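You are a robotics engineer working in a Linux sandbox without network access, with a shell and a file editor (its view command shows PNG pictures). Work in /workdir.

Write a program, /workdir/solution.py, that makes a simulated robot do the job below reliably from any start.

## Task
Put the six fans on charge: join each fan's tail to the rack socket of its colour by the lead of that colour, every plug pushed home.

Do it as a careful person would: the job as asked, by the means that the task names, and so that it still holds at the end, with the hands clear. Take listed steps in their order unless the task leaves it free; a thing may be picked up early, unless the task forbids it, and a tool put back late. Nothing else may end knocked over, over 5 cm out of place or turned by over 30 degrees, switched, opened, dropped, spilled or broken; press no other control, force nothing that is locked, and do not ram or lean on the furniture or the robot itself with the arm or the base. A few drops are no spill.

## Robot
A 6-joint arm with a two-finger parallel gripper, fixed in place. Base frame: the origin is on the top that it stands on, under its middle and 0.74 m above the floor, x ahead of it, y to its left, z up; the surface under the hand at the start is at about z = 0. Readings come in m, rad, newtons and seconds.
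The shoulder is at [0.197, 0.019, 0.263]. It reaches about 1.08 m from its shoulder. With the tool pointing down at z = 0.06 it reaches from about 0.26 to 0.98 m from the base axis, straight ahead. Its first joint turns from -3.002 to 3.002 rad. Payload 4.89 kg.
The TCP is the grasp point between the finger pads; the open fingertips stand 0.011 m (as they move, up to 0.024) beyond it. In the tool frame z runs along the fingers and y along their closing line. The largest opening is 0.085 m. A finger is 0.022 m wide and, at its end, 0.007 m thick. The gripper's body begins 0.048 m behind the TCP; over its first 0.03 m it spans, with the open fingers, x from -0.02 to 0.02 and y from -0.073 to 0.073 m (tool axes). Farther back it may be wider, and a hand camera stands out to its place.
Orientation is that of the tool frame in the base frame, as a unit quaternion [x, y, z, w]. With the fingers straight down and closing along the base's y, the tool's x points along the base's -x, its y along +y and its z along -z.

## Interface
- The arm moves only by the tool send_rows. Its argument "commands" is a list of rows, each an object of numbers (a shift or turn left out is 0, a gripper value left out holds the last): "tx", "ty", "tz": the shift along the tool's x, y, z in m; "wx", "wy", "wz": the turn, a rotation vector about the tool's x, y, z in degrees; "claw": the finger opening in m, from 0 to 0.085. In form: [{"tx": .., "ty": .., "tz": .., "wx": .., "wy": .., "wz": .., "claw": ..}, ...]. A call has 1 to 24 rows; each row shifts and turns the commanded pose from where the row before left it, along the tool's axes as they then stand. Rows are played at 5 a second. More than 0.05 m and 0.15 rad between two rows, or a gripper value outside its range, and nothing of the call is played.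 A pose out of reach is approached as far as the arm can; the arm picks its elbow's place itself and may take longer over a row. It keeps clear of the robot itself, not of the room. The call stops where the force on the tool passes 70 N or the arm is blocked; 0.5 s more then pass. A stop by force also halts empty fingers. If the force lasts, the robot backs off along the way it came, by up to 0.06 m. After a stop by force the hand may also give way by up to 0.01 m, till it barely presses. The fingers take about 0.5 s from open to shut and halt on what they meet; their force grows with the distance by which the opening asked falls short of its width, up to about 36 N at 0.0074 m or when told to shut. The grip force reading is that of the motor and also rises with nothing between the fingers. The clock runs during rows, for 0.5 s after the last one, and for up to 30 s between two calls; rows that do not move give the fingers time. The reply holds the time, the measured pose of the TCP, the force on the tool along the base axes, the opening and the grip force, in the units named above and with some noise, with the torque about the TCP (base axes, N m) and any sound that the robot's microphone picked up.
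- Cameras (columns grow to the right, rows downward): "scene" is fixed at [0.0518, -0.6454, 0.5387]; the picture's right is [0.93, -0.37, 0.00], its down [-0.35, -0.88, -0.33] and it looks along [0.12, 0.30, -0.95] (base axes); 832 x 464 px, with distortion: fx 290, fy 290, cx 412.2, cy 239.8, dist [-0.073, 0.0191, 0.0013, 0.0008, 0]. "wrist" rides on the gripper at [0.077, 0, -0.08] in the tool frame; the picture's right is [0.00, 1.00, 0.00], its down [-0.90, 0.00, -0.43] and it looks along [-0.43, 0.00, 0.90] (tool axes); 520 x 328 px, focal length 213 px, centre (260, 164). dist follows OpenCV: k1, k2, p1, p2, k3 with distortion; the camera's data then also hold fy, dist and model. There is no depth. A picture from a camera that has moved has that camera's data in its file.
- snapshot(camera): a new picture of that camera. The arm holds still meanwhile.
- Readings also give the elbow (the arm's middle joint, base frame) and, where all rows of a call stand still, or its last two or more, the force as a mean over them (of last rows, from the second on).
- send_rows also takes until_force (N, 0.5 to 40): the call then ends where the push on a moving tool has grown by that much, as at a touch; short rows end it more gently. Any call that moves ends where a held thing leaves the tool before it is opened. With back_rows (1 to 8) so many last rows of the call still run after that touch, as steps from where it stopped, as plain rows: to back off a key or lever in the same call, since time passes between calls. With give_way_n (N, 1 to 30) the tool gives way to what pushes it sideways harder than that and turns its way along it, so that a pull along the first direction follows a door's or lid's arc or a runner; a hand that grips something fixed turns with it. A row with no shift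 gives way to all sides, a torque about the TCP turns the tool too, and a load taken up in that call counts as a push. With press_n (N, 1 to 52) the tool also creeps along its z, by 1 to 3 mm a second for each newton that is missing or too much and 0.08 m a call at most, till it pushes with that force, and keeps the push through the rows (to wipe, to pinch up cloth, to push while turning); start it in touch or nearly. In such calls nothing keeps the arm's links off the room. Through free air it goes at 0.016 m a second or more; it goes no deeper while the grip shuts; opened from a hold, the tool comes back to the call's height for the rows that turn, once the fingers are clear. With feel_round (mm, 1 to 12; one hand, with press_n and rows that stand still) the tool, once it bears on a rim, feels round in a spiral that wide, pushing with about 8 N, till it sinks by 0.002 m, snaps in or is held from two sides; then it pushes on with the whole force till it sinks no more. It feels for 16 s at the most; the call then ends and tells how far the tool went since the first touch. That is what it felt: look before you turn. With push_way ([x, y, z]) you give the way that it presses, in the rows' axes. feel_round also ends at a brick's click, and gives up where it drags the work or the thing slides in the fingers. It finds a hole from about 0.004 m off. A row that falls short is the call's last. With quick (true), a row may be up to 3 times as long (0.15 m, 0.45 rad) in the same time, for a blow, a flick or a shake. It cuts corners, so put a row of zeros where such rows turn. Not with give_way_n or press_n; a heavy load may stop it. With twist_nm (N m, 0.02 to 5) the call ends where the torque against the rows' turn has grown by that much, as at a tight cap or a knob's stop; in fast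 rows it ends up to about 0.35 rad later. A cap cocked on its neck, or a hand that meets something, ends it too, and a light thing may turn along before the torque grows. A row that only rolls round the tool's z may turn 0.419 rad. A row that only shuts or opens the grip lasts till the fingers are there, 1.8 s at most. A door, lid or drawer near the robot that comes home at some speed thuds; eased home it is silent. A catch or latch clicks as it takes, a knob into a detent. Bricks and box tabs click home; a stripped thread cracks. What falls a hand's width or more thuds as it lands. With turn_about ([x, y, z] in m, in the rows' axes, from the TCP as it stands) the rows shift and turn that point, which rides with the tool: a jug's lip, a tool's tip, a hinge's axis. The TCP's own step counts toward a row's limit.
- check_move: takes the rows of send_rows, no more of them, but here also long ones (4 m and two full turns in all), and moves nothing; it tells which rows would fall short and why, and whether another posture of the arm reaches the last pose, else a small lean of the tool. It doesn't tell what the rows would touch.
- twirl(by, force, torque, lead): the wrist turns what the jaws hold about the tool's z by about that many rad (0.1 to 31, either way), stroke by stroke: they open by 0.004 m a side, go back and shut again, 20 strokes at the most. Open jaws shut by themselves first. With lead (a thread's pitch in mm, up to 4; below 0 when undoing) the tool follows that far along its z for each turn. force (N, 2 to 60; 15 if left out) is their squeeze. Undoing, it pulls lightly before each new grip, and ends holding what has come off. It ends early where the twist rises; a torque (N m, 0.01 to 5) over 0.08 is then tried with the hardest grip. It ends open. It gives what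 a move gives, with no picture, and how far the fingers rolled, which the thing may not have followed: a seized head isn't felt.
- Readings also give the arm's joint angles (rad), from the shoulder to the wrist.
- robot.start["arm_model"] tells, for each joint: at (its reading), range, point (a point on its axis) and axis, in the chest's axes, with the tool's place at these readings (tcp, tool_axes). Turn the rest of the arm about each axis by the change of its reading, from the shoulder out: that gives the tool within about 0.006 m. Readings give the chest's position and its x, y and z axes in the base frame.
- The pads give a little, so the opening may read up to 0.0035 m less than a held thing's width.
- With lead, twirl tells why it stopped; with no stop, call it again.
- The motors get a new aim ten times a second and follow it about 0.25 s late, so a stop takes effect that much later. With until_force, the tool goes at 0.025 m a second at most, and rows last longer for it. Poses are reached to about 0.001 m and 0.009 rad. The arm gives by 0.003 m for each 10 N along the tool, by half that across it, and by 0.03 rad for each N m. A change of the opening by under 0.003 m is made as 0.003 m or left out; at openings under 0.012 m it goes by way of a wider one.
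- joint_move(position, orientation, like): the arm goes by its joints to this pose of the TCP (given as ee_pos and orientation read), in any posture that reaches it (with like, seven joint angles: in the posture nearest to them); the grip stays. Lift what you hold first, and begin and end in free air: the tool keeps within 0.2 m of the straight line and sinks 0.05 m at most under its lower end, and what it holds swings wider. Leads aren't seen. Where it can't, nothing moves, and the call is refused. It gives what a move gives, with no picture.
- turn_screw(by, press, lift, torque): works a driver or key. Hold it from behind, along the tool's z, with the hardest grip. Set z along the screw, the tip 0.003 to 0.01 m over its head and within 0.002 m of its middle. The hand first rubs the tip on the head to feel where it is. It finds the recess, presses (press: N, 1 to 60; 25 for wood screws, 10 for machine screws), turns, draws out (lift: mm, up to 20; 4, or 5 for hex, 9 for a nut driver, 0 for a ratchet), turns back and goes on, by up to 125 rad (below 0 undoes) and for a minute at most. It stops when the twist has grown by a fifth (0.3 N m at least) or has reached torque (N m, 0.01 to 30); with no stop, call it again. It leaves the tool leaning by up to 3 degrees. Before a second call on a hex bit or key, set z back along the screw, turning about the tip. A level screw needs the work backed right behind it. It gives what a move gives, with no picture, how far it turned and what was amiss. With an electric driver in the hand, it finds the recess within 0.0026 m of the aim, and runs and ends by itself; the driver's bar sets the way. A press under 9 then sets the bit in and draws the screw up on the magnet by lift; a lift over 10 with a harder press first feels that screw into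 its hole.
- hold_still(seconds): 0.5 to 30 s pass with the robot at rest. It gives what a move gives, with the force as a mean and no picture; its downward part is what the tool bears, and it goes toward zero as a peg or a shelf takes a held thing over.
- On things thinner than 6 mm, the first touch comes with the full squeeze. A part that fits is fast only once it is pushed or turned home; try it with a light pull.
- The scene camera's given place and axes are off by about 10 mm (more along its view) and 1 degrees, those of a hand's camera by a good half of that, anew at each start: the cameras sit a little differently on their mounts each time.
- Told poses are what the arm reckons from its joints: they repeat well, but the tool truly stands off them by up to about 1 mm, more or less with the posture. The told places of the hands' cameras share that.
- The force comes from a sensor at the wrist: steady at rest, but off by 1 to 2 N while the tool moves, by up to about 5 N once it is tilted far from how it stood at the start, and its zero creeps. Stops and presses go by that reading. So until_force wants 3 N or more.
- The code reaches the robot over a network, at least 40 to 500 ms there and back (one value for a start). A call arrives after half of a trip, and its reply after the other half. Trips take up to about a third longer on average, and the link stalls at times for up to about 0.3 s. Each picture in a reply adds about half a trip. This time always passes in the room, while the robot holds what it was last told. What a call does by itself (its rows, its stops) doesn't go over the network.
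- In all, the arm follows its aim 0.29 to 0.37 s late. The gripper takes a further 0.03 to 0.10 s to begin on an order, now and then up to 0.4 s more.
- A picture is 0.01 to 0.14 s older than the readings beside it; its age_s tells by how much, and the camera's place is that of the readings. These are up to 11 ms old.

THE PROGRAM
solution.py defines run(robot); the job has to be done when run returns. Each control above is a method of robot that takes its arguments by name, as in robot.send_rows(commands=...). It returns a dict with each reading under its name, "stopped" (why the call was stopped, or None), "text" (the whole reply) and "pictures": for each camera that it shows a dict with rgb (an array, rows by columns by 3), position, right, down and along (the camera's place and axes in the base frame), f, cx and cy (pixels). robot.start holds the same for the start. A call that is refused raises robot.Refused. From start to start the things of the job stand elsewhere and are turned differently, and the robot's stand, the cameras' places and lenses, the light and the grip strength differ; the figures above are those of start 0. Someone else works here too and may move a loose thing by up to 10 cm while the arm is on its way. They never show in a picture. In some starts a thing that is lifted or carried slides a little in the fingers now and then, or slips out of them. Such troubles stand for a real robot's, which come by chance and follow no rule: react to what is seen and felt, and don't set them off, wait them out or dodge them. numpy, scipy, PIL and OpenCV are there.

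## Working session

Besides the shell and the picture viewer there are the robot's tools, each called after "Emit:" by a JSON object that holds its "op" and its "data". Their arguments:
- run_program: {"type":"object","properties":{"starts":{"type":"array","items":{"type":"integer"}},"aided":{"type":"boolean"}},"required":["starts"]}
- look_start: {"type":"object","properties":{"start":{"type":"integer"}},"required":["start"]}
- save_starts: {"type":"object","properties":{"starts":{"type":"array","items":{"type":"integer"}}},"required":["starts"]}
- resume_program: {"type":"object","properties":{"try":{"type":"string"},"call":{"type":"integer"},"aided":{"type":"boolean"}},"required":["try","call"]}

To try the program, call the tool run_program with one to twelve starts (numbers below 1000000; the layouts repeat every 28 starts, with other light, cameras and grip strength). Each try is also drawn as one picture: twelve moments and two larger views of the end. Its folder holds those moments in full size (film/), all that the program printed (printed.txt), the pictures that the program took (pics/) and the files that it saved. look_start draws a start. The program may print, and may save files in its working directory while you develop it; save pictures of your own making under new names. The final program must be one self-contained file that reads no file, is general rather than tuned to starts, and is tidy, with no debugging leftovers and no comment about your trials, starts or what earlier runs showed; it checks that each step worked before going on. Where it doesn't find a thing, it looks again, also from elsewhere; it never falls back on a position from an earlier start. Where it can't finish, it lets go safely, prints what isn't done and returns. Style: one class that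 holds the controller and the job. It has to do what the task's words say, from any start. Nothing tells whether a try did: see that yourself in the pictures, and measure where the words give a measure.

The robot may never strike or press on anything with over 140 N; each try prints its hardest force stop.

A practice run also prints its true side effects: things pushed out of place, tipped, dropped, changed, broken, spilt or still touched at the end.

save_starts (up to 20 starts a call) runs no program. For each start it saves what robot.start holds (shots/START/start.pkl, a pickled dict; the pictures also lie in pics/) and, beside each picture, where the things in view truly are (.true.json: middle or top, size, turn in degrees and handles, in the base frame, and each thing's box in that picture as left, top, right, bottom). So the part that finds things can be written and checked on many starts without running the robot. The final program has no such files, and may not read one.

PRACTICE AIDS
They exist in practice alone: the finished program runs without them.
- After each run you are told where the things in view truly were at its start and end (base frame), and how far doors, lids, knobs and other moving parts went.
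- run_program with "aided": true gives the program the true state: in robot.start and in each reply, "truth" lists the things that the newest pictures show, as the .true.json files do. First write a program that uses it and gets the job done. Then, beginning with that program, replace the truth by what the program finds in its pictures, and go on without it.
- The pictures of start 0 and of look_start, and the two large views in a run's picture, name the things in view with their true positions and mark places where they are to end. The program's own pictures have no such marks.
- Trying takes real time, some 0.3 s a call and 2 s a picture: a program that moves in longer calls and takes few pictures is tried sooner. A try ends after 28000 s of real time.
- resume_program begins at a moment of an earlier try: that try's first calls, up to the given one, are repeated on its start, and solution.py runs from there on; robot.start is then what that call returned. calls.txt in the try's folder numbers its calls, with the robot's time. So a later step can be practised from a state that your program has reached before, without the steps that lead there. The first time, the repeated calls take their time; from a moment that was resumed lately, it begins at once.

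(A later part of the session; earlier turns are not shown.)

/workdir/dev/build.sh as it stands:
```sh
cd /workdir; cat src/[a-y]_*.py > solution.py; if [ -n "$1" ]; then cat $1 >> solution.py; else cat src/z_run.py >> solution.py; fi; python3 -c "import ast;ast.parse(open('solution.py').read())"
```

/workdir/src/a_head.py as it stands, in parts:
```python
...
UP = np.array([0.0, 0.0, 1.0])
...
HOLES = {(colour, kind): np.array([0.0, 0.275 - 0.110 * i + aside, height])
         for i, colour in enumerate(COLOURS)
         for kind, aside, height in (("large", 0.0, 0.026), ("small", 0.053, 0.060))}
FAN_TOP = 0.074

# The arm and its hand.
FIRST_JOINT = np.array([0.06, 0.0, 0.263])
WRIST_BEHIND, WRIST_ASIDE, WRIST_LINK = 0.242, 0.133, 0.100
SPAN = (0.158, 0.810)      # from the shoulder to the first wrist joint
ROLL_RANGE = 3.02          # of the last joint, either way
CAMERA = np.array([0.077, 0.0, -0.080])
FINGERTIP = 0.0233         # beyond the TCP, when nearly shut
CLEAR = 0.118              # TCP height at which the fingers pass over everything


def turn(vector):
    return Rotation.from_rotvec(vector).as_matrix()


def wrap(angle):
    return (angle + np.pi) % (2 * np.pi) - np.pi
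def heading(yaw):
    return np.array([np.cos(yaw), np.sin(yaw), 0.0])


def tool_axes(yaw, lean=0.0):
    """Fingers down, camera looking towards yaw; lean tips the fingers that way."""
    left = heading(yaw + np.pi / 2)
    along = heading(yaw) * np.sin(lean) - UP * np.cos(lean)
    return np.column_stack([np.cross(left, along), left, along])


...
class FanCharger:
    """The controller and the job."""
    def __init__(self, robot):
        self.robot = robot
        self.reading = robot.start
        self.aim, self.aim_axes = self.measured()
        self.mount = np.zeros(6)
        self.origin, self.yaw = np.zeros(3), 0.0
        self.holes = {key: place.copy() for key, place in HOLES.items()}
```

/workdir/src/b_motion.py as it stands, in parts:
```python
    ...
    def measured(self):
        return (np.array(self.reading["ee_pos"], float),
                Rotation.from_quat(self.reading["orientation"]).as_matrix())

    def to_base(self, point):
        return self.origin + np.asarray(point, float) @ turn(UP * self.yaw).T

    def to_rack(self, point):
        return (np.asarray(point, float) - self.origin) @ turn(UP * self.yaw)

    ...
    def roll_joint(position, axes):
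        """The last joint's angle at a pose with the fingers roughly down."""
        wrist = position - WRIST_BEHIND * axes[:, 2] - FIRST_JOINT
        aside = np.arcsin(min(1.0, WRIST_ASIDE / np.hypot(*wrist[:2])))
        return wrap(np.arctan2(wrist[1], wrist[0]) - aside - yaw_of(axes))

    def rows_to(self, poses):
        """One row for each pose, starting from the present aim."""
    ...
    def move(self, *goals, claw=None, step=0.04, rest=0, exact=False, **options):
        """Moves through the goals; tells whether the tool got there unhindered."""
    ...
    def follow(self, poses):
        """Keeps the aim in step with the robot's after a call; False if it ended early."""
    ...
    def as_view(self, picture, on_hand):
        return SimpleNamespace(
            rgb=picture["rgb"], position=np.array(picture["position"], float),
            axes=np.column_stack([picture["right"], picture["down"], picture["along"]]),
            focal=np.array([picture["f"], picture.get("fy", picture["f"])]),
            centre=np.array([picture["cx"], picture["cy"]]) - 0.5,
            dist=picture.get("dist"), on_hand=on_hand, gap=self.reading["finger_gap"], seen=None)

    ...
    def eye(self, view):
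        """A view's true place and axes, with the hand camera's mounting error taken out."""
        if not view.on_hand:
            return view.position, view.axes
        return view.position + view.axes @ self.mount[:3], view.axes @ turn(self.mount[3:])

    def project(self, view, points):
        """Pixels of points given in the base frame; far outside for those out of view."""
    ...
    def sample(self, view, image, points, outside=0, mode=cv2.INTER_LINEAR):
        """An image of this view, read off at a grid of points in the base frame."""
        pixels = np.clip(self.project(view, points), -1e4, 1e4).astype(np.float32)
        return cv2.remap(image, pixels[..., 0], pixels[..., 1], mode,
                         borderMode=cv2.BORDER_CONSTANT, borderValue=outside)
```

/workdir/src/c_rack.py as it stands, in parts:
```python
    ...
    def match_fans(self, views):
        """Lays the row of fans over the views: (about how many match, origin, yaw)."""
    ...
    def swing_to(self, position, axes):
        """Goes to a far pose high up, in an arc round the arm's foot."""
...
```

View /workdir/dev/a.png

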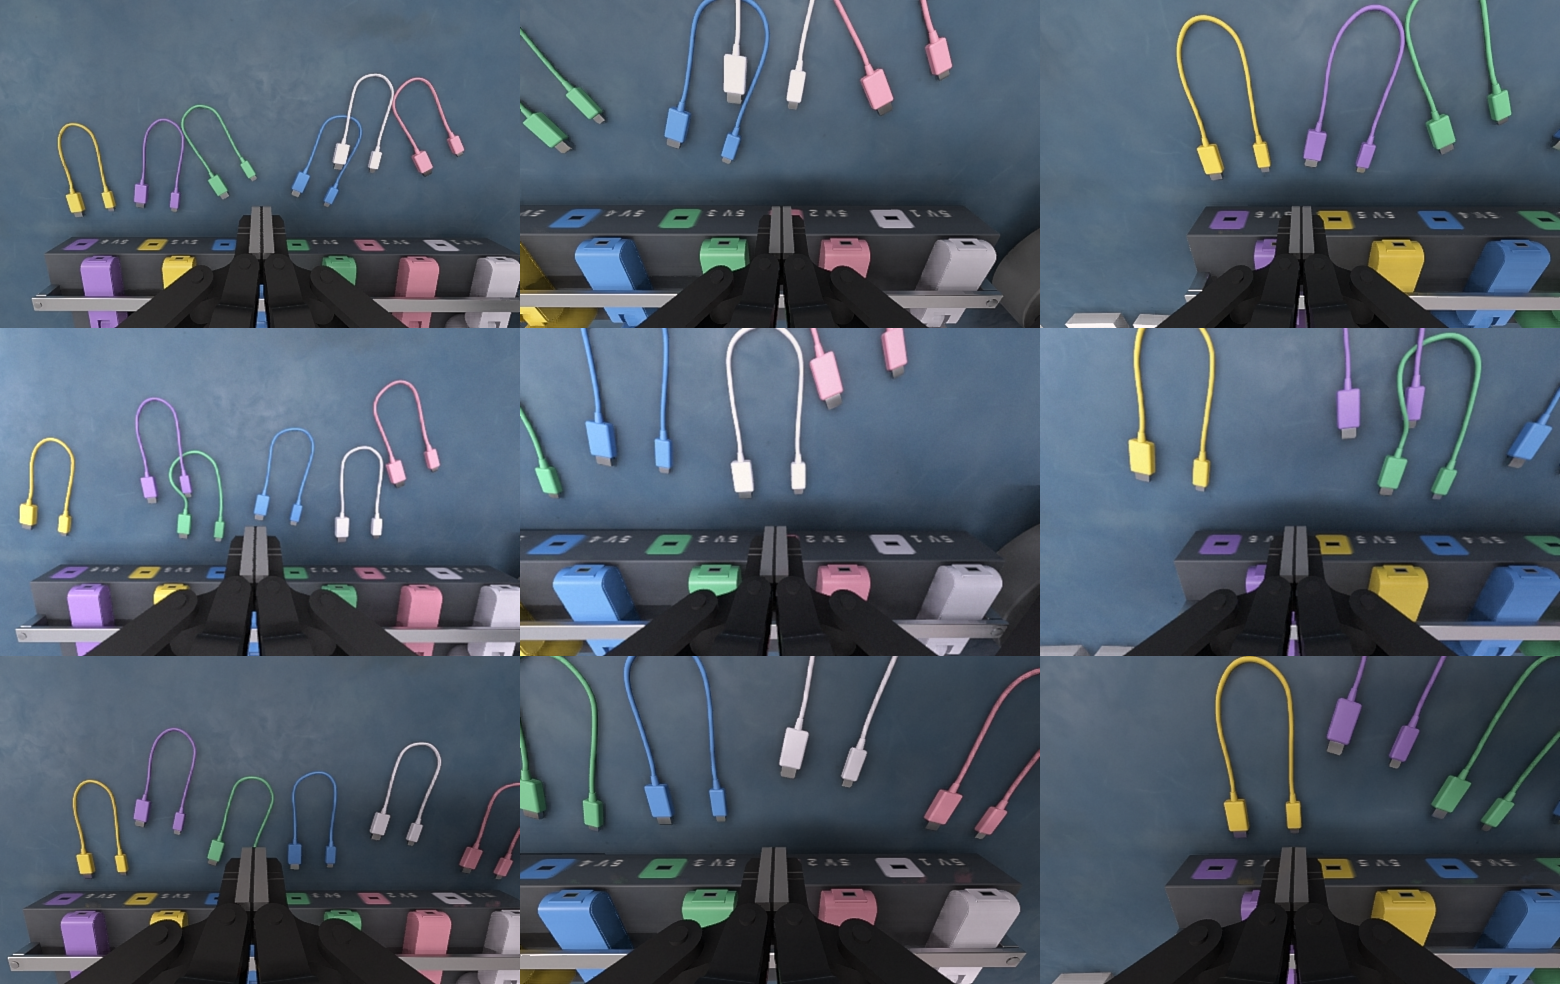

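View /workdir/dev/b.png

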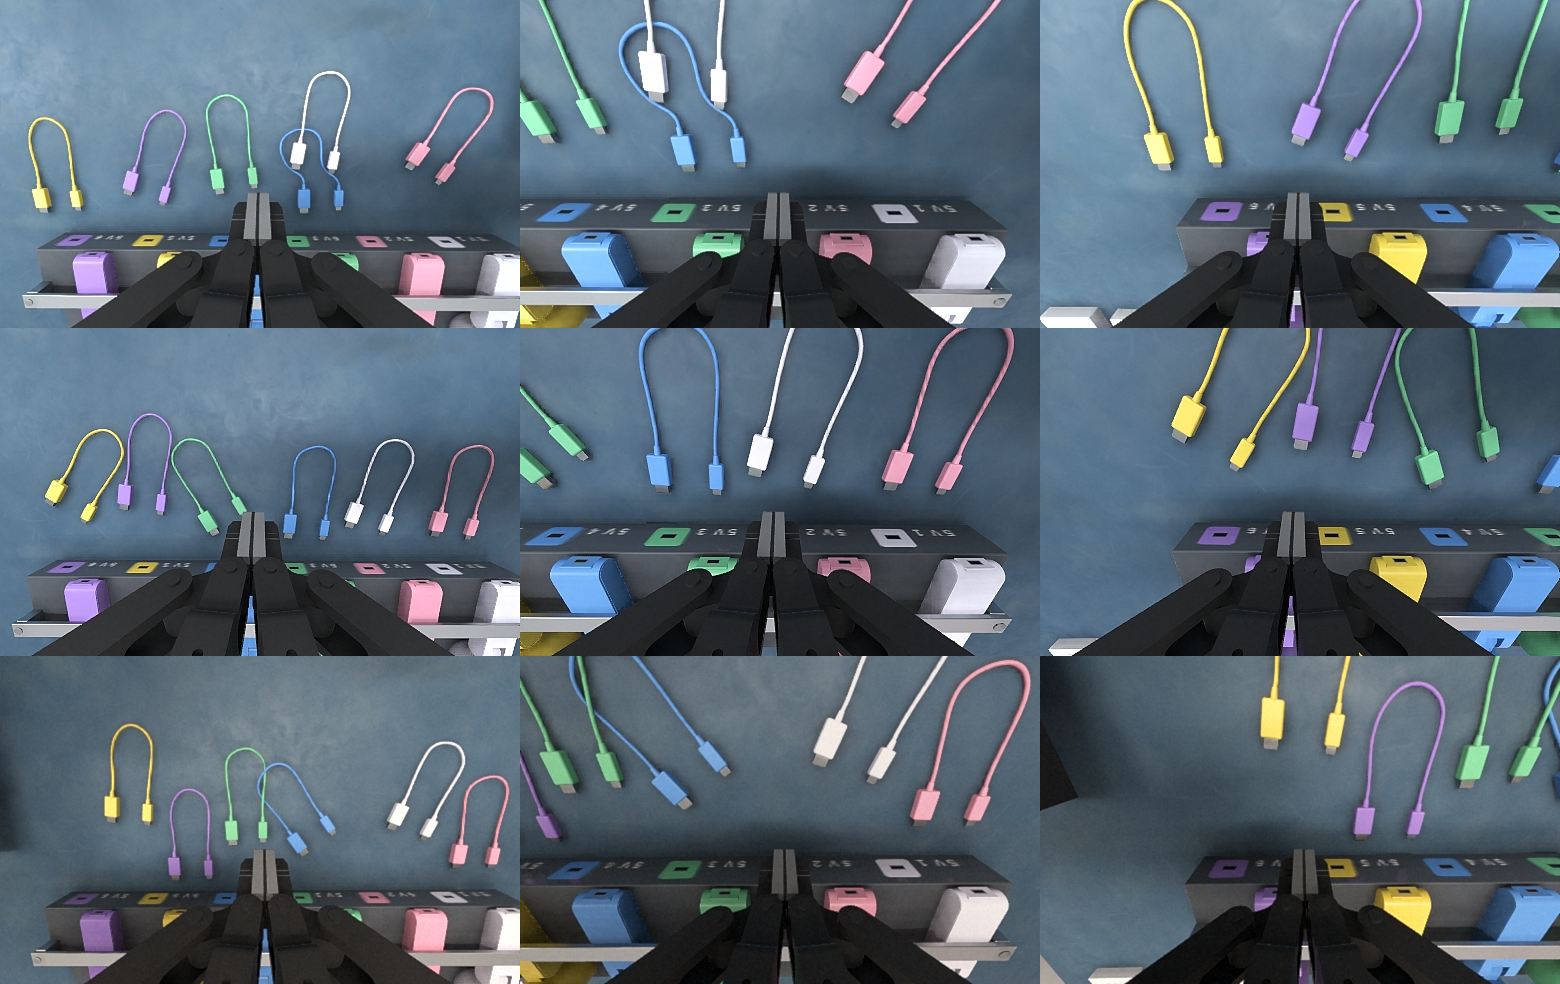

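```bash
cd /workdir && cat > dev/lib.py <<'E'
import pickle,glob,json,types,numpy as np,cv2,sys
def load_src():
    ns={}
    exec(''.join(open(f).read() for f in sorted(glob.glob('/workdir/src/[a-y]_*.py'))),ns); return types.SimpleNamespace(**ns)
S=load_src()
def ctl(L):
    d=S.FanCharger(types.SimpleNamespace(start=dict(ee_pos=[0,0,0],orientation=[0,1,0,0],finger_gap=0.0)))
    d.mount,d.origin,d.yaw,d.holes=L['mount'],L['origin'],L['yaw'],L['holes']; return d
def data(s):
    L=pickle.load(open(f'/workdir/runs/011_start{s}/log.pkl','rb')); return ctl(L),L['views'][L['n']:],L
def truths(L):
    T={}
    for v in L['views']:
        for x in v.truth or []:
            if x['name'].endswith('plug'):
                k,c,_=x['name'].split(); T[c,k]=x
    return T
E
cat > dev/col2.py <<'E'
from lib import *
W=900
img=np.full((W,2*W,3),30,np.uint8)
col=dict(white=(255,255,255),pink=(180,150,255),green=(100,255,100),blue=(255,150,50),yellow=(0,255,255),purple=(255,80,200))
def put(u,v,b,c):
    x=(u*400+W/2).astype(int);y=(W/2-v*400).astype(int);ok=(x>=0)&(x<W)&(y>=0)&(y<W); img[y[ok],x[ok]]=c
    x=(np.hypot(u,v)*600+W).astype(int);y=(W*0.7-b*400).astype(int);ok=(x<2*W)&(y>=0)&(y<W); img[y[ok],x[ok]]=c
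for s in (5,7,12,15,20,26):
    d,V,L=data(s);T=truths(L); print(s,len(T),end=' ')
    for v in V:
        f=np.log(cv2.GaussianBlur(v.rgb.astype(np.float32),(0,0),0.7)+6)
        u,w=f[...,0]-f[...,1],f[...,2]-f[...,1]
        tu,tw=np.median(u[:170]),np.median(w[:170]); print('(%.2f %.2f)'%(tu,tw),end='')
        bg=np.log(cv2.medianBlur(v.rgb.max(2),61).astype(np.float32)+6); b=f.max(2)-bg
        r=np.random.randint(0,170,600),np.random.randint(0,520,600)
        put(u[r]-tu,w[r]-tw,b[r],(110,110,110))
        for (c,k),x in T.items():
            a=np.radians(x['yaw']+90);P=np.array(x['centre'])+np.array([[i*S.heading(a)+j*S.heading(a+1.57)+(0,0,0.002) for i in np.linspace(-.01,.01,8)] for j in np.linspace(-.004,.004,4)]).reshape(-1,3)
            p=np.round(d.project(v,P)).astype(int)
            if p.min()<0 or p[:,0].max()>519 or p[:,1].max()>190: continue
            r=p[:,1],p[:,0];put(u[r]-tu,w[r]-tw,b[r],col[c])
    print()
cv2.line(img,(W//2,0),(W//2,W),(60,60,60));cv2.line(img,(0,W//2),(W,W//2),(60,60,60));cv2.line(img,(W,int(W*.7)),(2*W,int(W*.7)),(60,60,60))
cv2.imwrite('a.png',img)
E
cd dev && python3 col2.py
```

```text
5 10 (-0.18 0.14)(-0.18 0.14)(-0.18 0.15)(-0.19 0.16)(-0.19 0.15)(-0.18 0.15)(-0.18 0.15)(-0.19 0.14)(-0.18 0.14)
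7 11 (-0.19 0.17)(-0.19 0.17)(-0.19 0.18)(-0.19 0.18)(-0.20 0.19)(-0.19 0.19)(-0.20 0.18)(-0.20 0.18)(-0.19 0.18)
12 11 (-0.16 0.14)(-0.15 0.14)(-0.15 0.14)(-0.16 0.15)(-0.17 0.15)(-0.17 0.15)(-0.17 0.14)(-0.17 0.14)(-0.17 0.15)
15 10 (-0.22 0.14)(-0.21 0.14)(-0.19 0.13)(-0.22 0.15)(-0.23 0.16)(-0.23 0.16)(-0.23 0.15)(-0.23 0.14)(-0.23 0.15)
20 10 (-0.23 0.16)(-0.22 0.16)(-0.22 0.16)(-0.23 0.17)(-0.23 0.17)(-0.23 0.17)(-0.23 0.17)(-0.24 0.17)(-0.23 0.17)
26 10 (-0.14 0.08)(-0.16 0.10)(-0.16 0.10)(-0.16 0.10)(-0.16 0.10)(-0.16 0.10)(-0.17 0.10)(-0.17 0.10)(-0.13 0.08)
```

View /workdir/dev/a.png

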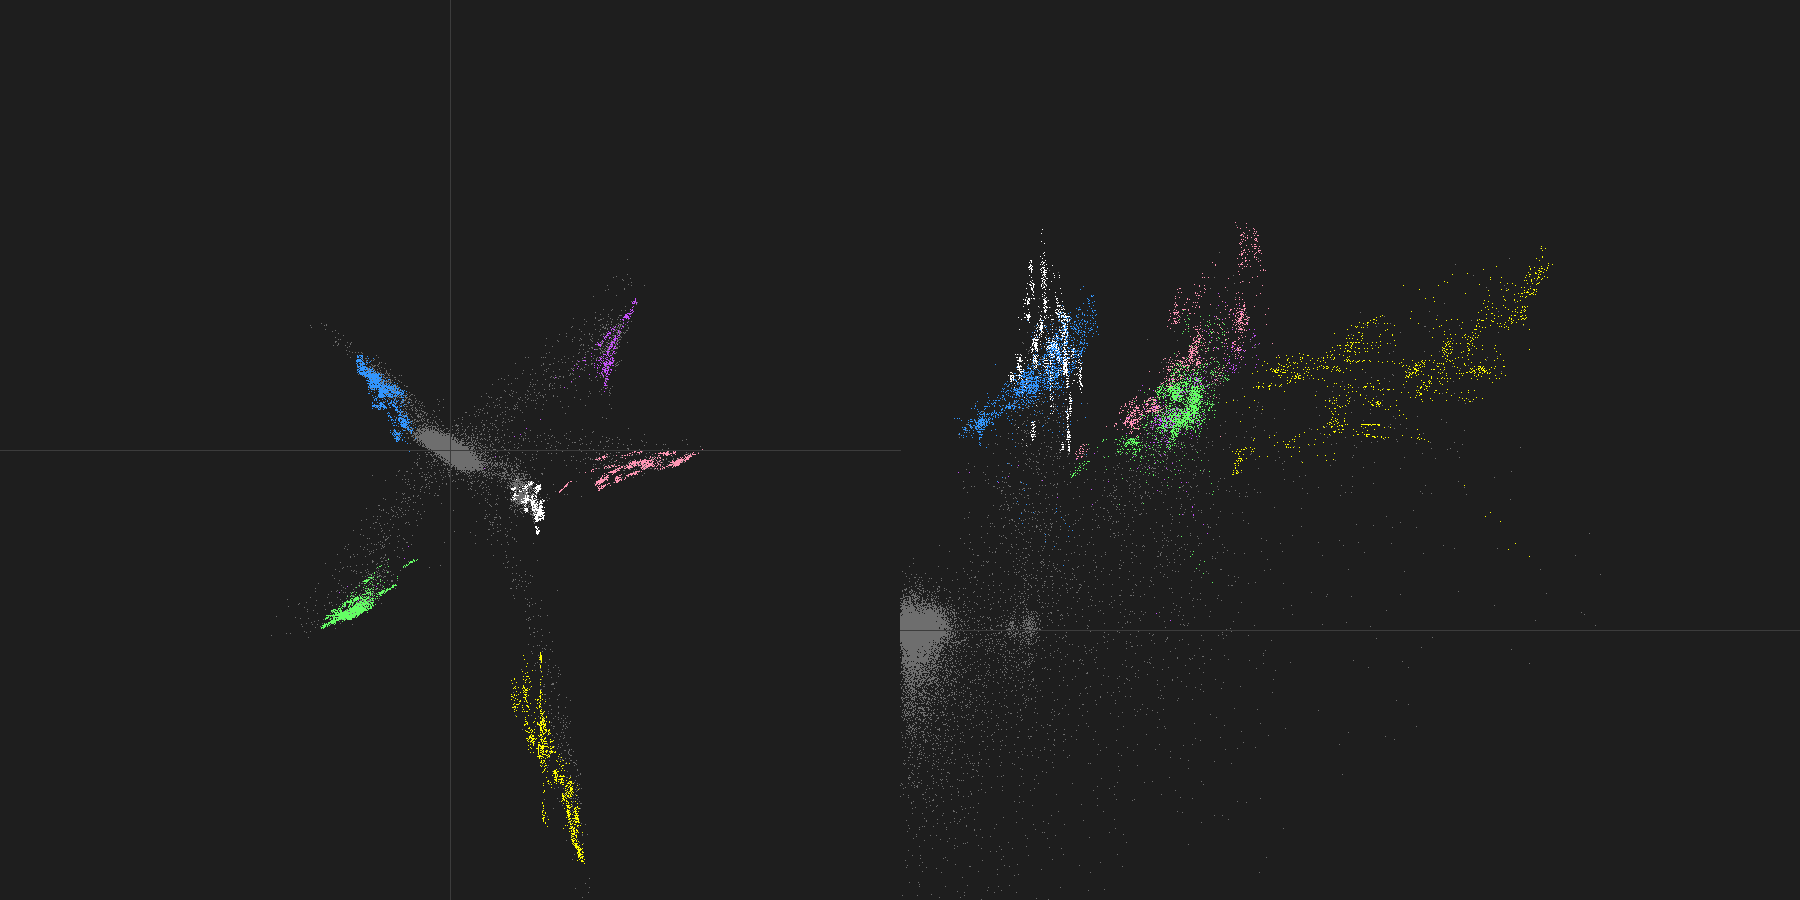

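```bash
cd /workdir && cat > dev/t_reach2.py <<'E'

import re
def run(robot):
    d=FanCharger(robot)
    def place(r,az,z): return np.array([0.06+r*np.cos(az),r*np.sin(az),z])
    def scan(az,z,roll,flip,lean=0,rs=np.arange(0.37,0.165,-0.01)):
        def P(r,z):
            p=place(r,az,z); return p,tool_axes(d.roll_joint(p,tool_axes(0.0))-roll+(np.pi if flip else 0),lean)
        p0=place(0.37,az,0.2)
        mid=(p0,tool_axes(d.roll_joint(p0,tool_axes(0.0))-roll/2+(np.pi if flip else 0)))
        poses=[mid,P(0.37,0.2)]+[P(r,z) for r in rs]
        t=robot.check_move(commands=d.rows_to(poses)).get('would fall short')
        if not t: return '   ok  '
        n=int(re.search(r'row (\d+)',t).group(1)); why=re.search(r'\(row \d+: (.*?);',t).group(1)
        whys.setdefault(why,len(whys))
        return '%.2f:%d '%(rs[n-3] if n>=3 else 9,whys[why])
    whys={}
    az0=np.arctan2(d.aim[1],d.aim[0]-0.06)
    for flip in (0,1):
      for az in (az0,az0*0.5):
        p=place(0.36,az,0.22)
        a=tool_axes(d.roll_joint(p,tool_axes(0.0))+(np.pi if flip else 0))
        if flip and d.reading['joint angles'][5]>0:
            like=np.array(d.reading['joint angles']); like[4]-=np.pi; like[5]=-like[5]; like[6]=0
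            d.reading=robot.joint_move(position=list(map(float,p)),orientation=list(map(float,Rotation.from_matrix(a).as_quat())),like=list(map(float,like))); d.aim,d.aim_axes=d.measured()
        elif flip: d.move((p,a),exact=True)
        else: d.move((np.r_[d.aim[:2],0.3],d.aim_axes));d.swing_to(p,a)
        print('flip',flip,'az',round(az,2),d.reading['joint angles'])
        for z in (0.024,0.08,0.16,0.22,0.27):
            print(z,*[scan(az,z,roll,flip) for roll in (-2.8,-2.1,-1.4,-0.7,0,0.7,1.4,2.1,2.8)])
    print(whys)
E
bash dev/build.sh dev/t_reach2.py
```

```text
(no output)
```

Emit:
{"op": "run_program", "data": {"starts": [7], "aided": true}}

```text
start 7: the program ran to its end; ended at 67 s after 186 calls; force stops 0; side effects: none; picture: runs/018_start7/film.png
truly, at the start (base frame, m): white lead middle [0.222, 0.365, 0.002]; small white plug middle [0.148, 0.337, 0.004], turned 92.0 degrees; large white plug middle [0.147, 0.39, 0.005], turned 92.0 degrees; pink lead middle [0.309, 0.318, 0.002]; small pink plug middle [0.249, 0.267, 0.004], turned 112.0 degrees; large pink plug middle [0.23, 0.316, 0.005], turned 112.0 degrees; green lead middle [0.223, 0.603, 0.006]; small green plug middle [0.147, 0.576, 0.004], turned 81.0 degrees; large green plug middle [0.156, 0.628, 0.005], turned 81.0 degrees; blue lead middle [0.25, 0.469, 0.002]; small blue plug middle [0.172, 0.459, 0.004], turned 78.0 degrees; large blue plug middle [0.184, 0.511, 0.005], turned 78.0 degrees; yellow lead middle [0.239, 0.814, 0.002]; large yellow plug middle [0.174, 0.86, 0.005], turned 75.0 degrees; purple lead middle [0.289, 0.654, 0.003]; small purple plug middle [0.217, 0.621, 0.005], turned 95.0 degrees
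truly, at the end (base frame, m): white lead middle [0.222, 0.365, 0.002]; small white plug middle [0.148, 0.337, 0.004], turned 92.0 degrees; large white plug middle [0.147, 0.39, 0.005], turned 92.0 degrees; pink lead middle [0.309, 0.318, 0.002]; small pink plug middle [0.249, 0.267, 0.004], turned 112.0 degrees; large pink plug middle [0.23, 0.316, 0.005], turned 112.0 degrees; green lead middle [0.223, 0.603, 0.006]; small green plug middle [0.147, 0.576, 0.004], turned 81.0 degrees; large green plug middle [0.156, 0.628, 0.005], turned 81.0 degrees; blue lead middle [0.25, 0.469, 0.002]; small blue plug middle [0.172, 0.459, 0.004], turned 78.0 degrees; large blue plug middle [0.184, 0.511, 0.005], turned 78.0 degrees; yellow lead middle [0.239, 0.814, 0.002]; large yellow plug middle [0.174, 0.86, 0.005], turned 75.0 degrees; purple lead middle [0.289, 0.654, 0.003]; small purple plug middle [0.217, 0.621, 0.005], turned 95.0 degrees
flip 0 az 0.58 [0.202, -0.222, 0.0, 2.374, 2.15, 1.573, 0.002]
0.024 0.28:0  0.28:0  0.28:0  0.28:0  0.28:0  0.28:0  0.28:0  0.28:0  0.28:0 
0.08 0.26:0  0.26:0  0.26:0  0.26:0  0.26:0  0.26:0  0.26:0  0.26:0  0.26:0 
0.16 0.21:0  0.21:0  0.21:0  0.21:0  0.22:0  0.21:0  0.21:0  0.21:0  0.21:0 
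0.22 0.18:0  0.20:0  0.21:0  0.18:0  0.21:0  0.19:0  0.21:0  0.20:0  0.18:0 
0.27    ok   0.19:0  0.19:0  0.18:0     ok   0.18:0  0.19:0  0.19:0  0.17:0 
flip 0 az 0.29 [-0.091, -0.216, 0.0, 2.37, 2.149, 1.567, -0.003]
0.024 0.28:0  0.28:0  0.28:0  0.28:0  0.28:0  0.28:0  0.28:0  0.28:0  0.28:0 
0.08 0.27:0  0.26:0  0.27:0  0.27:0  0.26:0  0.26:0  0.26:0  0.27:0  0.27:0 
0.16 0.21:0  0.21:0  0.21:0  0.21:0  0.22:0  0.21:0  0.21:0  0.21:0  0.21:0 
0.22 0.18:0  0.20:0  0.21:0  0.18:0  0.21:0  0.19:0  0.21:0  0.20:0  0.18:0 
0.27    ok   0.19:0  0.19:0  0.18:0     ok   0.18:0  0.19:0  0.19:0  0.17:0 
flip 1 az 0.58 [0.197, 0.246, 0.0, 1.899, -0.995, -1.567, -0.009]
0.024 0.18:0  0.19:0  0.19:0  0.18:0  0.18:0  0.18:0  0.19:0  0.19:0  0.19:0 
0.08 0.18:0  0.18:0  0.18:0  0.18:0  0.18:0  0.18:0  0.18:0  0.18:0  0.18:0 
0.16 0.21:0  0.19:0  0.20:0  0.18:0  0.19:0  0.18:0  0.20:0  0.19:0  0.21:0 
0.22 0.20:0  0.19:0  0.20:0  0.18:0  0.18:0  0.18:0  0.20:0  0.19:0  0.20:0 
0.27 0.18:0  0.18:1  0.19:0  0.18:1  0.18:1  0.18:1  0.19:0  0.18:0  0.18:1 
flip 1 az 0.29 [0.065, 0.246, 0.0, 1.901, -0.998, -1.58, -3.065]
0.024 0.18:0  0.18:0  0.18:0  0.18:0  9.00:2  9.00:2  9.00:2  9.00:2  9.00:2 
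0.08 0.18:0  0.18:0  0.18:0  0.18:0  9.00:2  9.00:2  9.00:2  9.00:2  9.00:2 
0.16 0.22:0  0.19:0  0.20:0  0.18:0  9.00:2  9.00:2  9.00:2  9.00:2  9.00:2 
0.22 0.21:0  0.20:0  0.20:0  0.18:0  9.00:2  9.00:2  9.00:2  9.00:2  9.00:2 
0.27 0.19:0  0.18:0  0.19:0  0.18:1  9.00:2  9.00:2  9.00:2  9.00:2  9.00:2 
{"the arm would meet the robot's body": 0, 'joint 4 at its end (1 is at the shoulder)': 1, 'joint 6 at its end (1 is at the shoulder)': 2}
```

```bash
cd /workdir
cd dev && cat > lay2.py <<'E'
from lib import *
tops=[]
for s in range(28):
    st=pickle.load(open(f'/workdir/shots/{s}/start.pkl','rb')); w=st['pictures']['wrist']
    d=S.FanCharger(types.SimpleNamespace(start=st))
    V=[d.as_view(p,n=='wrist') for n,p in st['pictures'].items()]
    sc,d.origin,d.yaw=d.match_fans(V)
    r=lambda p: np.hypot(*(d.to_base(p)-S.FIRST_JOINT)[:2])
    p,a=d.measured(); cam=(np.array(w['position'])-p)@a
    print(s,'f %.0f'%w['f'],w.get('dist'),w['rgb'].shape[:2],cam.round(3),np.round(np.array(w['along'])@a,2),'j1',st['arm_model']['point'][0],round(st['chest position'][2],3),'r: Wport %.2f Wsock %.2f Pusock %.2f'%(r((-.017,.328,0)),r((-.02,.275,0)),r((-.02,-.275,0))))
    if s in(0,2,5,11,12,7):
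        g=np.stack([*np.meshgrid(np.arange(.3,-.7,-.004),np.arange(.8,-.8,-.004),indexing='ij'),np.zeros((250,400))],-1)
        v=[v for v in V if not v.on_hand][0]; im=d.sample(v,v.rgb,d.to_base(g)).copy()
        for y in range(0,250,25): cv2.line(im,(0,y),(8,y),(255,0,0))
        cv2.line(im,(0,75),(400,75),(255,0,0));cv2.line(im,(0,175),(400,175),(255,255,0)); tops.append(im)
cv2.imwrite('a.png',np.vstack([np.hstack(tops[:3]),np.hstack(tops[3:])])[...,::-1])
E
python3 lay2.py
```

```text
0 f 213 None (328, 520) [ 0.077  0.    -0.08 ] [-0.43 -0.    0.9 ] j1 [0.06, 0.0, 0.0] 0.263 r: Wport 0.32 Wsock 0.36 Pusock 0.86
1 f 213 None (328, 520) [ 0.077  0.    -0.08 ] [-0.43 -0.    0.9 ] j1 [0.06, 0.0, 0.0] 0.263 r: Wport 0.33 Wsock 0.37 Pusock 0.89
2 f 213 None (328, 520) [ 0.078  0.    -0.08 ] [-0.43 -0.    0.9 ] j1 [0.06, 0.0, 0.0] 0.263 r: Wport 0.81 Wsock 0.76 Pusock 0.34
3 f 213 None (328, 520) [ 0.077  0.    -0.08 ] [-0.43  0.    0.9 ] j1 [0.06, 0.0, 0.0] 0.263 r: Wport 0.38 Wsock 0.42 Pusock 0.92
4 f 213 None (328, 520) [ 0.077  0.001 -0.08 ] [-0.43 -0.    0.9 ] j1 [0.06, 0.0, 0.0] 0.263 r: Wport 0.32 Wsock 0.36 Pusock 0.86
5 f 213 None (328, 520) [ 0.077 -0.    -0.08 ] [-0.43 -0.    0.9 ] j1 [0.06, 0.0, 0.0] 0.263 r: Wport 0.23 Wsock 0.28 Pusock 0.83
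6 f 213 None (328, 520) [ 0.077 -0.    -0.08 ] [-0.43  0.    0.9 ] j1 [0.06, 0.0, 0.0] 0.263 r: Wport 0.35 Wsock 0.39 Pusock 0.89
7 f 213 None (328, 520) [ 0.076 -0.    -0.08 ] [-0.43  0.    0.9 ] j1 [0.06, 0.0, 0.0] 0.263 r: Wport 0.18 Wsock 0.23 Pusock 0.76
8 f 213 None (328, 520) [ 0.077 -0.    -0.08 ] [-0.43  0.    0.9 ] j1 [0.06, 0.0, 0.0] 0.263 r: Wport 0.25 Wsock 0.30 Pusock 0.84
9 f 213 None (328, 520) [ 0.077  0.001 -0.08 ] [-0.43 -0.    0.9 ] j1 [0.06, 0.0, 0.0] 0.263 r: Wport 0.32 Wsock 0.36 Pusock 0.85
10 f 213 None (328, 520) [ 0.077 -0.    -0.08 ] [-0.43 -0.    0.9 ] j1 [0.06, 0.0, 0.0] 0.263 r: Wport 0.37 Wsock 0.41 Pusock 0.93
11 f 213 None (328, 520) [ 0.077  0.    -0.08 ] [-0.43  0.    0.9 ] j1 [0.06, 0.0, 0.0] 0.263 r: Wport 0.42 Wsock 0.45 Pusock 0.92
12 f 213 None (328, 520) [ 0.077  0.001 -0.08 ] [-0.43 -0.    0.9 ] j1 [0.06, 0.0, 0.0] 0.263 r: Wport 0.27 Wsock 0.31 Pusock 0.84
13 f 213 None (328, 520) [ 0.077  0.    -0.08 ] [-0.43 -0.    0.9 ] j1 [0.06, 0.0, 0.0] 0.263 r: Wport 0.82 Wsock 0.77 Pusock 0.29
14 f 213 None (328, 520) [ 0.077 -0.    -0.08 ] [-0.43  0.    0.9 ] j1 [0.06, 0.0, 0.0] 0.263 r: Wport 0.35 Wsock 0.39 Pusock 0.90
15 f 213 None (328, 520) [ 0.077  0.    -0.08 ] [-0.43 -0.    0.9 ] j1 [0.06, 0.0, 0.0] 0.263 r: Wport 0.31 Wsock 0.34 Pusock 0.85
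16 f 213 None (328, 520) [ 0.077 -0.    -0.078] [-0.43 -0.    0.9 ] j1 [0.06, 0.0, 0.0] 0.263 r: Wport 0.31 Wsock 0.35 Pusock 0.85
17 f 213 None (328, 520) [ 0.077  0.    -0.08 ] [-0.43 -0.    0.9 ] j1 [0.06, 0.0, 0.0] 0.263 r: Wport 0.40 Wsock 0.43 Pusock 0.88
18 f 213 None (328, 520) [ 0.077 -0.    -0.08 ] [-0.43 -0.    0.9 ] j1 [0.06, 0.0, 0.0] 0.263 r: Wport 0.40 Wsock 0.43 Pusock 0.88
19 f 213 None (328, 520) [ 0.077  0.    -0.08 ] [-0.43 -0.    0.9 ] j1 [0.06, 0.0, 0.0] 0.263 r: Wport 0.40 Wsock 0.43 Pusock 0.89
20 f 213 None (328, 520) [ 0.077  0.    -0.08 ] [-0.43  0.    0.9 ] j1 [0.06, 0.0, 0.0] 0.263 r: Wport 0.33 Wsock 0.36 Pusock 0.83
21 f 213 None (328, 520) [ 0.077  0.    -0.08 ] [-0.43  0.    0.9 ] j1 [0.06, 0.0, 0.0] 0.263 r: Wport 0.39 Wsock 0.42 Pusock 0.87
22 f 213 None (328, 520) [ 0.077  0.    -0.08 ] [-0.43 -0.    0.9 ] j1 [0.06, 0.0, 0.0] 0.263 r: Wport 0.34 Wsock 0.38 Pusock 0.88
23 f 213 None (328, 520) [ 0.077  0.    -0.08 ] [-0.43  0.    0.9 ] j1 [0.06, 0.0, 0.0] 0.263 r: Wport 0.28 Wsock 0.33 Pusock 0.88
24 f 213 None (328, 520) [ 0.077 -0.    -0.08 ] [-0.43 -0.    0.9 ] j1 [0.06, 0.0, 0.0] 0.263 r: Wport 0.33 Wsock 0.37 Pusock 0.89
25 f 213 None (328, 520) [ 0.077 -0.001 -0.08 ] [-0.43 -0.    0.9 ] j1 [0.06, 0.0, 0.0] 0.263 r: Wport 0.36 Wsock 0.40 Pusock 0.89
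26 f 213 None (328, 520) [ 0.077 -0.    -0.08 ] [-0.43 -0.    0.9 ] j1 [0.06, 0.0, 0.0] 0.263 r: Wport 0.78 Wsock 0.73 Pusock 0.26
27 f 213 None (328, 520) [ 0.078  0.    -0.08 ] [-0.43 -0.    0.9 ] j1 [0.06, 0.0, 0.0] 0.263 r: Wport 0.22 Wsock 0.27 Pusock 0.81
```

View /workdir/dev/a.png

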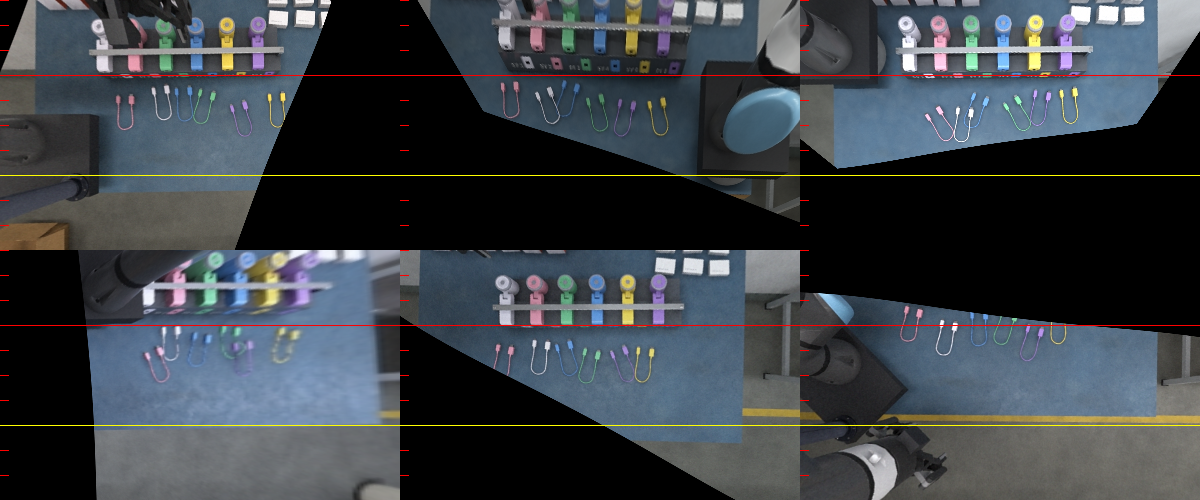

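```bash
cd /workdir/dev && cat > lay3.py <<'E'
from lib import *
for s in range(28):
    T={}
    for f in glob.glob(f'/workdir/shots/{s}/pics/*.true.json')+glob.glob(f'/workdir/shots/{s}/*.true.json'):
        j=json.load(open(f)); j=j if isinstance(j,list) else sum([v for v in j.values() if isinstance(v,list)],[])
        for x in j: T[x['name']]=x
    out=[]
    for n in ('large yellow plug','small yellow plug','large pink plug','small pink plug'):
        if n in T and 'centre' in T[n]: out.append('%s %.3f'%(n[0]+n[6],np.hypot(T[n]['centre'][0]-.06,T[n]['centre'][1])))
    print(s,out,[(n,T[n].get('centre'),T[n].get('yaw')) for n in T if 'rack' in n or 'purple fan' in n])
E
python3 lay3.py
```

```text
0 ['ly 0.911', 'sy 0.858', 'lp 0.332', 'sp 0.288'] []
1 ['ly 0.911', 'sy 0.859', 'lp 0.331', 'sp 0.284'] []
2 ['ly 0.283', 'sy 0.314', 'lp 0.814', 'sp 0.863'] []
3 ['ly 0.865', 'sy 0.815', 'lp 0.321', 'sp 0.276'] []
4 ['ly 0.881', 'sy 0.828', 'lp 0.327', 'sp 0.282'] []
5 ['ly 0.865', 'sy 0.813', 'lp 0.362', 'sp 0.336'] []
6 ['ly 0.865', 'sy 0.811', 'lp 0.327', 'sp 0.281'] []
7 ['ly 0.868', 'lp 0.359', 'sp 0.327'] []
8 ['ly 0.865', 'sy 0.813', 'lp 0.360', 'sp 0.312'] []
9 ['ly 0.868', 'sy 0.824', 'lp 0.314', 'sp 0.278'] []
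10 ['ly 0.856', 'sy 0.803', 'lp 0.324', 'sp 0.282'] []
11 ['ly 0.830', 'sy 0.781', 'lp 0.341', 'sp 0.314'] []
12 ['ly 0.822', 'sy 0.770', 'lp 0.309', 'sp 0.285'] []
13 ['ly 0.279', 'sy 0.323', 'lp 0.762', 'sp 0.815'] []
14 ['ly 0.896', 'sy 0.856', 'lp 0.339', 'sp 0.291'] []
15 ['ly 0.907', 'sy 0.855', 'lp 0.342', 'sp 0.308'] []
16 ['ly 0.889', 'sy 0.851', 'lp 0.316', 'sp 0.281'] []
17 ['ly 0.836', 'sy 0.783', 'lp 0.369', 'sp 0.349'] []
18 ['ly 0.905', 'sy 0.852', 'lp 0.378', 'sp 0.337'] []
19 ['ly 0.811', 'sy 0.760', 'lp 0.374', 'sp 0.346'] []
20 ['ly 0.853', 'sy 0.820', 'lp 0.371', 'sp 0.344'] []
21 ['ly 0.865', 'sy 0.818', 'lp 0.374', 'sp 0.325'] []
22 ['ly 0.889', 'sy 0.844', 'lp 0.367', 'sp 0.317'] []
23 ['ly 0.843', 'sy 0.794', 'lp 0.362', 'sp 0.326'] []
24 ['ly 0.860', 'sy 0.808', 'lp 0.368', 'sp 0.320'] []
25 ['ly 0.830', 'sy 0.778', 'lp 0.346', 'sp 0.297'] []
26 ['ly 0.276', 'sy 0.323', 'lp 0.781', 'sp 0.832'] []
27 ['ly 0.888', 'sy 0.836', 'lp 0.364', 'sp 0.317'] []
```

```bash
cd /workdir/dev && cat > lay4.py <<'E'
from lib import *
A=[]
for s in range(28):
    st=pickle.load(open(f'/workdir/shots/{s}/start.pkl','rb')); w=st['pictures']['wrist']
    d=S.FanCharger(types.SimpleNamespace(start=st))
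    p,a=d.measured(); A.append(np.r_[(np.array(w['position'])-p)@a,np.array(w['along'])@a])
print(np.median(A,0).round(5),np.std(A,0).round(5))
print(st['pictures']['wrist'].keys(), st['pictures']['wrist']['position'], st['pictures']['wrist']['along'], st['ee_pos'],st['orientation'])
L=pickle.load(open('/workdir/runs/010_start0/log.pkl','rb')); print(L[0][1].keys(), L[0][1]['pictures']['wrist']['position'],L[0][1]['pictures']['wrist']['along'])
E
python3 lay4.py; cd ..; python3 - <<'E'
import cv2,numpy as np
fs=['runs/011_start7/pics/'+sorted(__import__('os').listdir('runs/011_start7/pics'))[-1],'runs/017_start0/pics/061_wrist.png','runs/017_start0/pics/057_wrist.png','runs/011_start15/pics/007_wrist.png']
ims=[cv2.resize(cv2.convertScaleAbs(cv2.imread(f)[160:],alpha=1.8),None,fx=1.6,fy=1.6) for f in fs]
cv2.imwrite('dev/a.png',np.vstack([np.hstack(ims[:2]),np.hstack(ims[2:])]))
E
```

```text
[ 7.700e-02  3.000e-05 -7.985e-02 -4.306e-01 -2.300e-04  9.025e-01] [0.00035 0.0003  0.00032 0.00091 0.00074 0.00043]
dict_keys(['position', 'right', 'down', 'along', 'f', 'cx', 'cy', 'age_s', 'rgb']) [-0.1744  0.6171  0.3532] [ 0.4306 -0.     -0.9025] [-0.0966, 0.6171, 0.2735] [0.0, 1.0, 0.001, 0.0]
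dict_keys(['stopped', 'text', 'taken', 'truth', 'pictures']) [ 0.0026 -0.5791  0.1852] [ 4.317e-01 -9.000e-04 -9.020e-01]
```

View /workdir/dev/a.png

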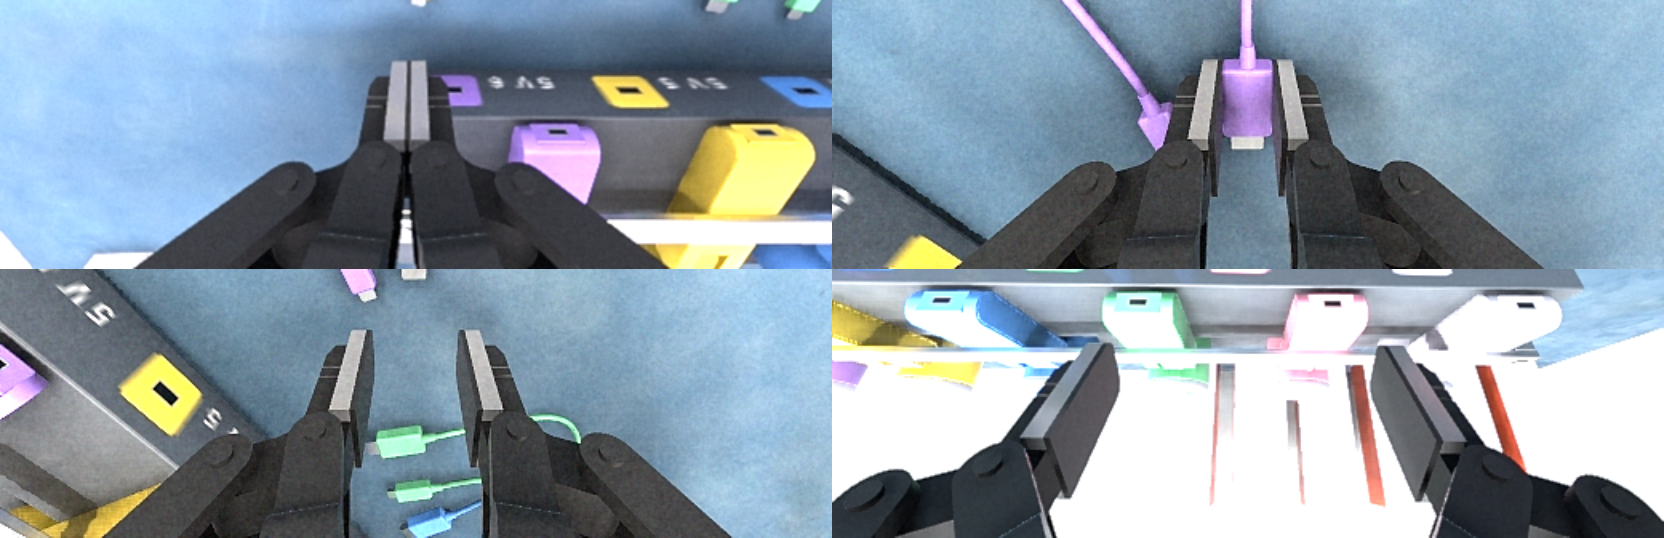

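```bash
cd /workdir && python3 - <<'E'
p='src/a_head.py'; s=open(p).read()
s=s.replace('''FAN_TOP = 0.074
''','''FAN_TOP = 0.074

# The plugs: half the body's length, width and thickness, and the metal tip's length.
BODY = {"large": np.array([0.0145, 0.0090, 0.0045]), "small": np.array([0.0125, 0.0065, 0.0040])}
TIP = {"large": 0.010, "small": 0.007}
CORNERS = np.array([(x, y, z) for x in (-1, 1) for y in (-1, 1) for z in (-1, 1)], float)

# How each colour's tint, log(red / green) + i log(blue / green), differs from the table's.
TINTS = {"white": 0.19 - 0.12j, "pink": 0.45 - 0.04j, "green": -0.23 - 0.38j,
         "blue": -0.18 + 0.15j, "yellow": 0.21 - 0.68j, "purple": 0.40 + 0.25j}
TABLE, OTHER, UNSEEN = 6, 7, 8      # labels besides the colours' numbers

# The map of the table in front of the rack.
CELL = 0.001
MAP = np.stack([*np.meshgrid(np.arange(-0.48, 0.0, CELL), np.arange(-0.56, 0.56, CELL),
                             indexing="ij"), np.full((480, 1120), 0.004)], -1)
''')
s=s.replace('''CAMERA = np.array([0.077, 0.0, -0.080])
''','''CAMERA, CAMERA_TILT = np.array([0.077, 0.0, -0.080]), 0.4452
''')
s=s.replace('''        self.holes = {key: place.copy() for key, place in HOLES.items()}
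''','''        self.holes = {key: place.copy() for key, place in HOLES.items()}
        self.table_tint = -0.19 + 0.15j
''')
open(p,'w').write(s)
E
cat > src/d_sight.py <<'E'
    # ----------------------------------------------------- seeing leads and plugs

    def hand_at(self, view):
        """The tool's place and axes in the rack frame when a hand camera view was taken."""
        cosine, sine = np.cos(CAMERA_TILT), np.sin(CAMERA_TILT)
        axes = view.axes @ np.array([[0, 1, 0], [-cosine, 0, -sine], [-sine, 0, cosine]])
        return self.to_rack(view.position - axes @ CAMERA), turn(-UP * self.yaw) @ axes

    def hand_mask(self, view):
        """The pixels that the fingers and their links cover."""
        position, axes = self.hand_at(view)
        inner = view.gap / 2
        finger = [(0.0115, inner, 0.0240), (0.0115, inner + 0.009, 0.0240),
                  (0.0115, inner + 0.018, 0.013), (0.0115, inner + 0.019, -0.018), (0.0115, inner, -0.018)]
        links = [(0.015, inner, -0.008), (0.015, inner + 0.039, -0.012),
                 (0.022, inner, -0.055), (0.022, 0.085, -0.055)]
        mask = np.zeros(view.rgb.shape[:2], np.uint8)
        for outline in (finger, links):
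            for side in (-1, 1):
                points = np.vstack([np.array(outline) * (face, side, 1) for face in (-1, 1)])
                pixels = self.project(view, self.to_base(position + points @ axes.T))
                cv2.fillConvexPoly(mask, cv2.convexHull(np.round(pixels).astype(np.int32)), 1)
        return mask > 0

    def ground(self, view, height):
        """For each pixel, the point of the rack frame that it shows at this height."""
        position, axes = self.eye(view)
        rows, columns = np.indices(view.rgb.shape[:2])
        flat = (np.stack([columns, rows], -1) - view.centre) / view.focal
        rays = np.dstack([flat, np.ones(rows.shape)]) @ axes.T
        return self.to_rack(position + rays * (height - position[2]) / np.minimum(rays[..., 2:], -0.05))

    def paint(self, view):
        """Labels a hand camera view's pixels, and rates how much each looks like its lead."""
        if view.seen is not None:
            return view.seen
        logs = np.log(cv2.GaussianBlur(view.rgb.astype(np.float32), (0, 0), 0.6) + 6)
        tint = logs[..., 0] - logs[..., 1] + 1j * (logs[..., 2] - logs[..., 1])
        level = logs.max(2)
        hand = self.hand_mask(view)
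        rack = np.maximum(self.ground(view, 0.0)[..., 0], self.ground(view, FAN_TOP)[..., 0]) > -0.002
        table = (np.abs(tint - self.table_tint) < 0.11) & ~hand & ~rack
        if table.sum() > 20000:
            self.table_tint = np.median(tint[table].real) + 1j * np.median(tint[table].imag)
        tint = tint - self.table_tint
        overall = np.median(level[table]) if table.any() else np.median(level)
        lift = level - overall
        for spread, limit in ((25, 0.45), (7, 0.2)):
            weight = (table & (lift < limit)).astype(np.float32)
            lift = lift - (cv2.GaussianBlur(lift * weight, (0, 0), spread)
                           / (cv2.GaussianBlur(weight, (0, 0), spread) + 0.01))
        likeness = {colour: (tint / own).real - np.maximum(np.abs((tint / own).imag) - 0.3, 0)
                    for colour, own in TINTS.items()}
        likeness["white"] = np.minimum(lift / 0.65, likeness["white"] * 1.4)
        likeness["blue"] = np.minimum(lift / 1.2 + likeness["blue"] / 2, likeness["blue"] * 2.0)
        # The brightest pixels nearby are the purest: they tell which colour an edge has.
        purity = np.exp(6 * np.clip(lift, 0, 1.2) + 3 * np.minimum(np.abs(tint), 0.5)).astype(np.float32)
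        pure = [cv2.GaussianBlur(purity * part.astype(np.float32), (0, 0), 0.9) for part in (tint.real, tint.imag)]
        pure = (pure[0] + 1j * pure[1]) / cv2.GaussianBlur(purity, (0, 0), 0.9)
        nearest = np.argmin([np.abs(pure - own * np.clip((pure / own).real, 0.8, 1.5 if colour != "white" else 1.1))
                             for colour, own in TINTS.items()], axis=0)
        strength = np.choose(nearest, list(likeness.values())).astype(np.float32)
        labels = np.where(strength > 0.45, nearest, np.where(np.abs(tint) < 0.14, TABLE, OTHER))
        labels[hand | rack] = UNSEEN
        view.seen = SimpleNamespace(labels=labels.astype(np.uint8), likeness=likeness, hand=hand, rack=rack)
        return view.seen
E
cd dev && cat > p1.py <<'E'
from lib import *
import time
PAL=np.array([(255,255,255),(255,140,180),(80,255,80),(40,120,255),(255,255,0),(190,60,255),(30,40,60),(90,60,30),(0,0,0)],np.uint8)
def show(d,v):
    v.seen=None; t=time.time(); s=d.paint(v); dt=time.time()-t
    im=PAL[s.labels]; u=s.labels==8; im[u]=v.rgb[u]*0.8; im[s.hand,0]+=40
    return im
if __name__=='__main__':
    ims=[]
    for s in (5,7,12,15,20,26):
        d,V,L=data(s); ims.append(np.hstack([show(d,V[i]) for i in (1,4,7)]))
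    cv2.imwrite('a.png',np.vstack(ims[:3])[...,::-1]);cv2.imwrite('b.png',np.vstack(ims[3:])[...,::-1])
E
time python3 p1.py
```

```text
real	0m2.255s
user	0m1.848s
sys	0m0.322s
```

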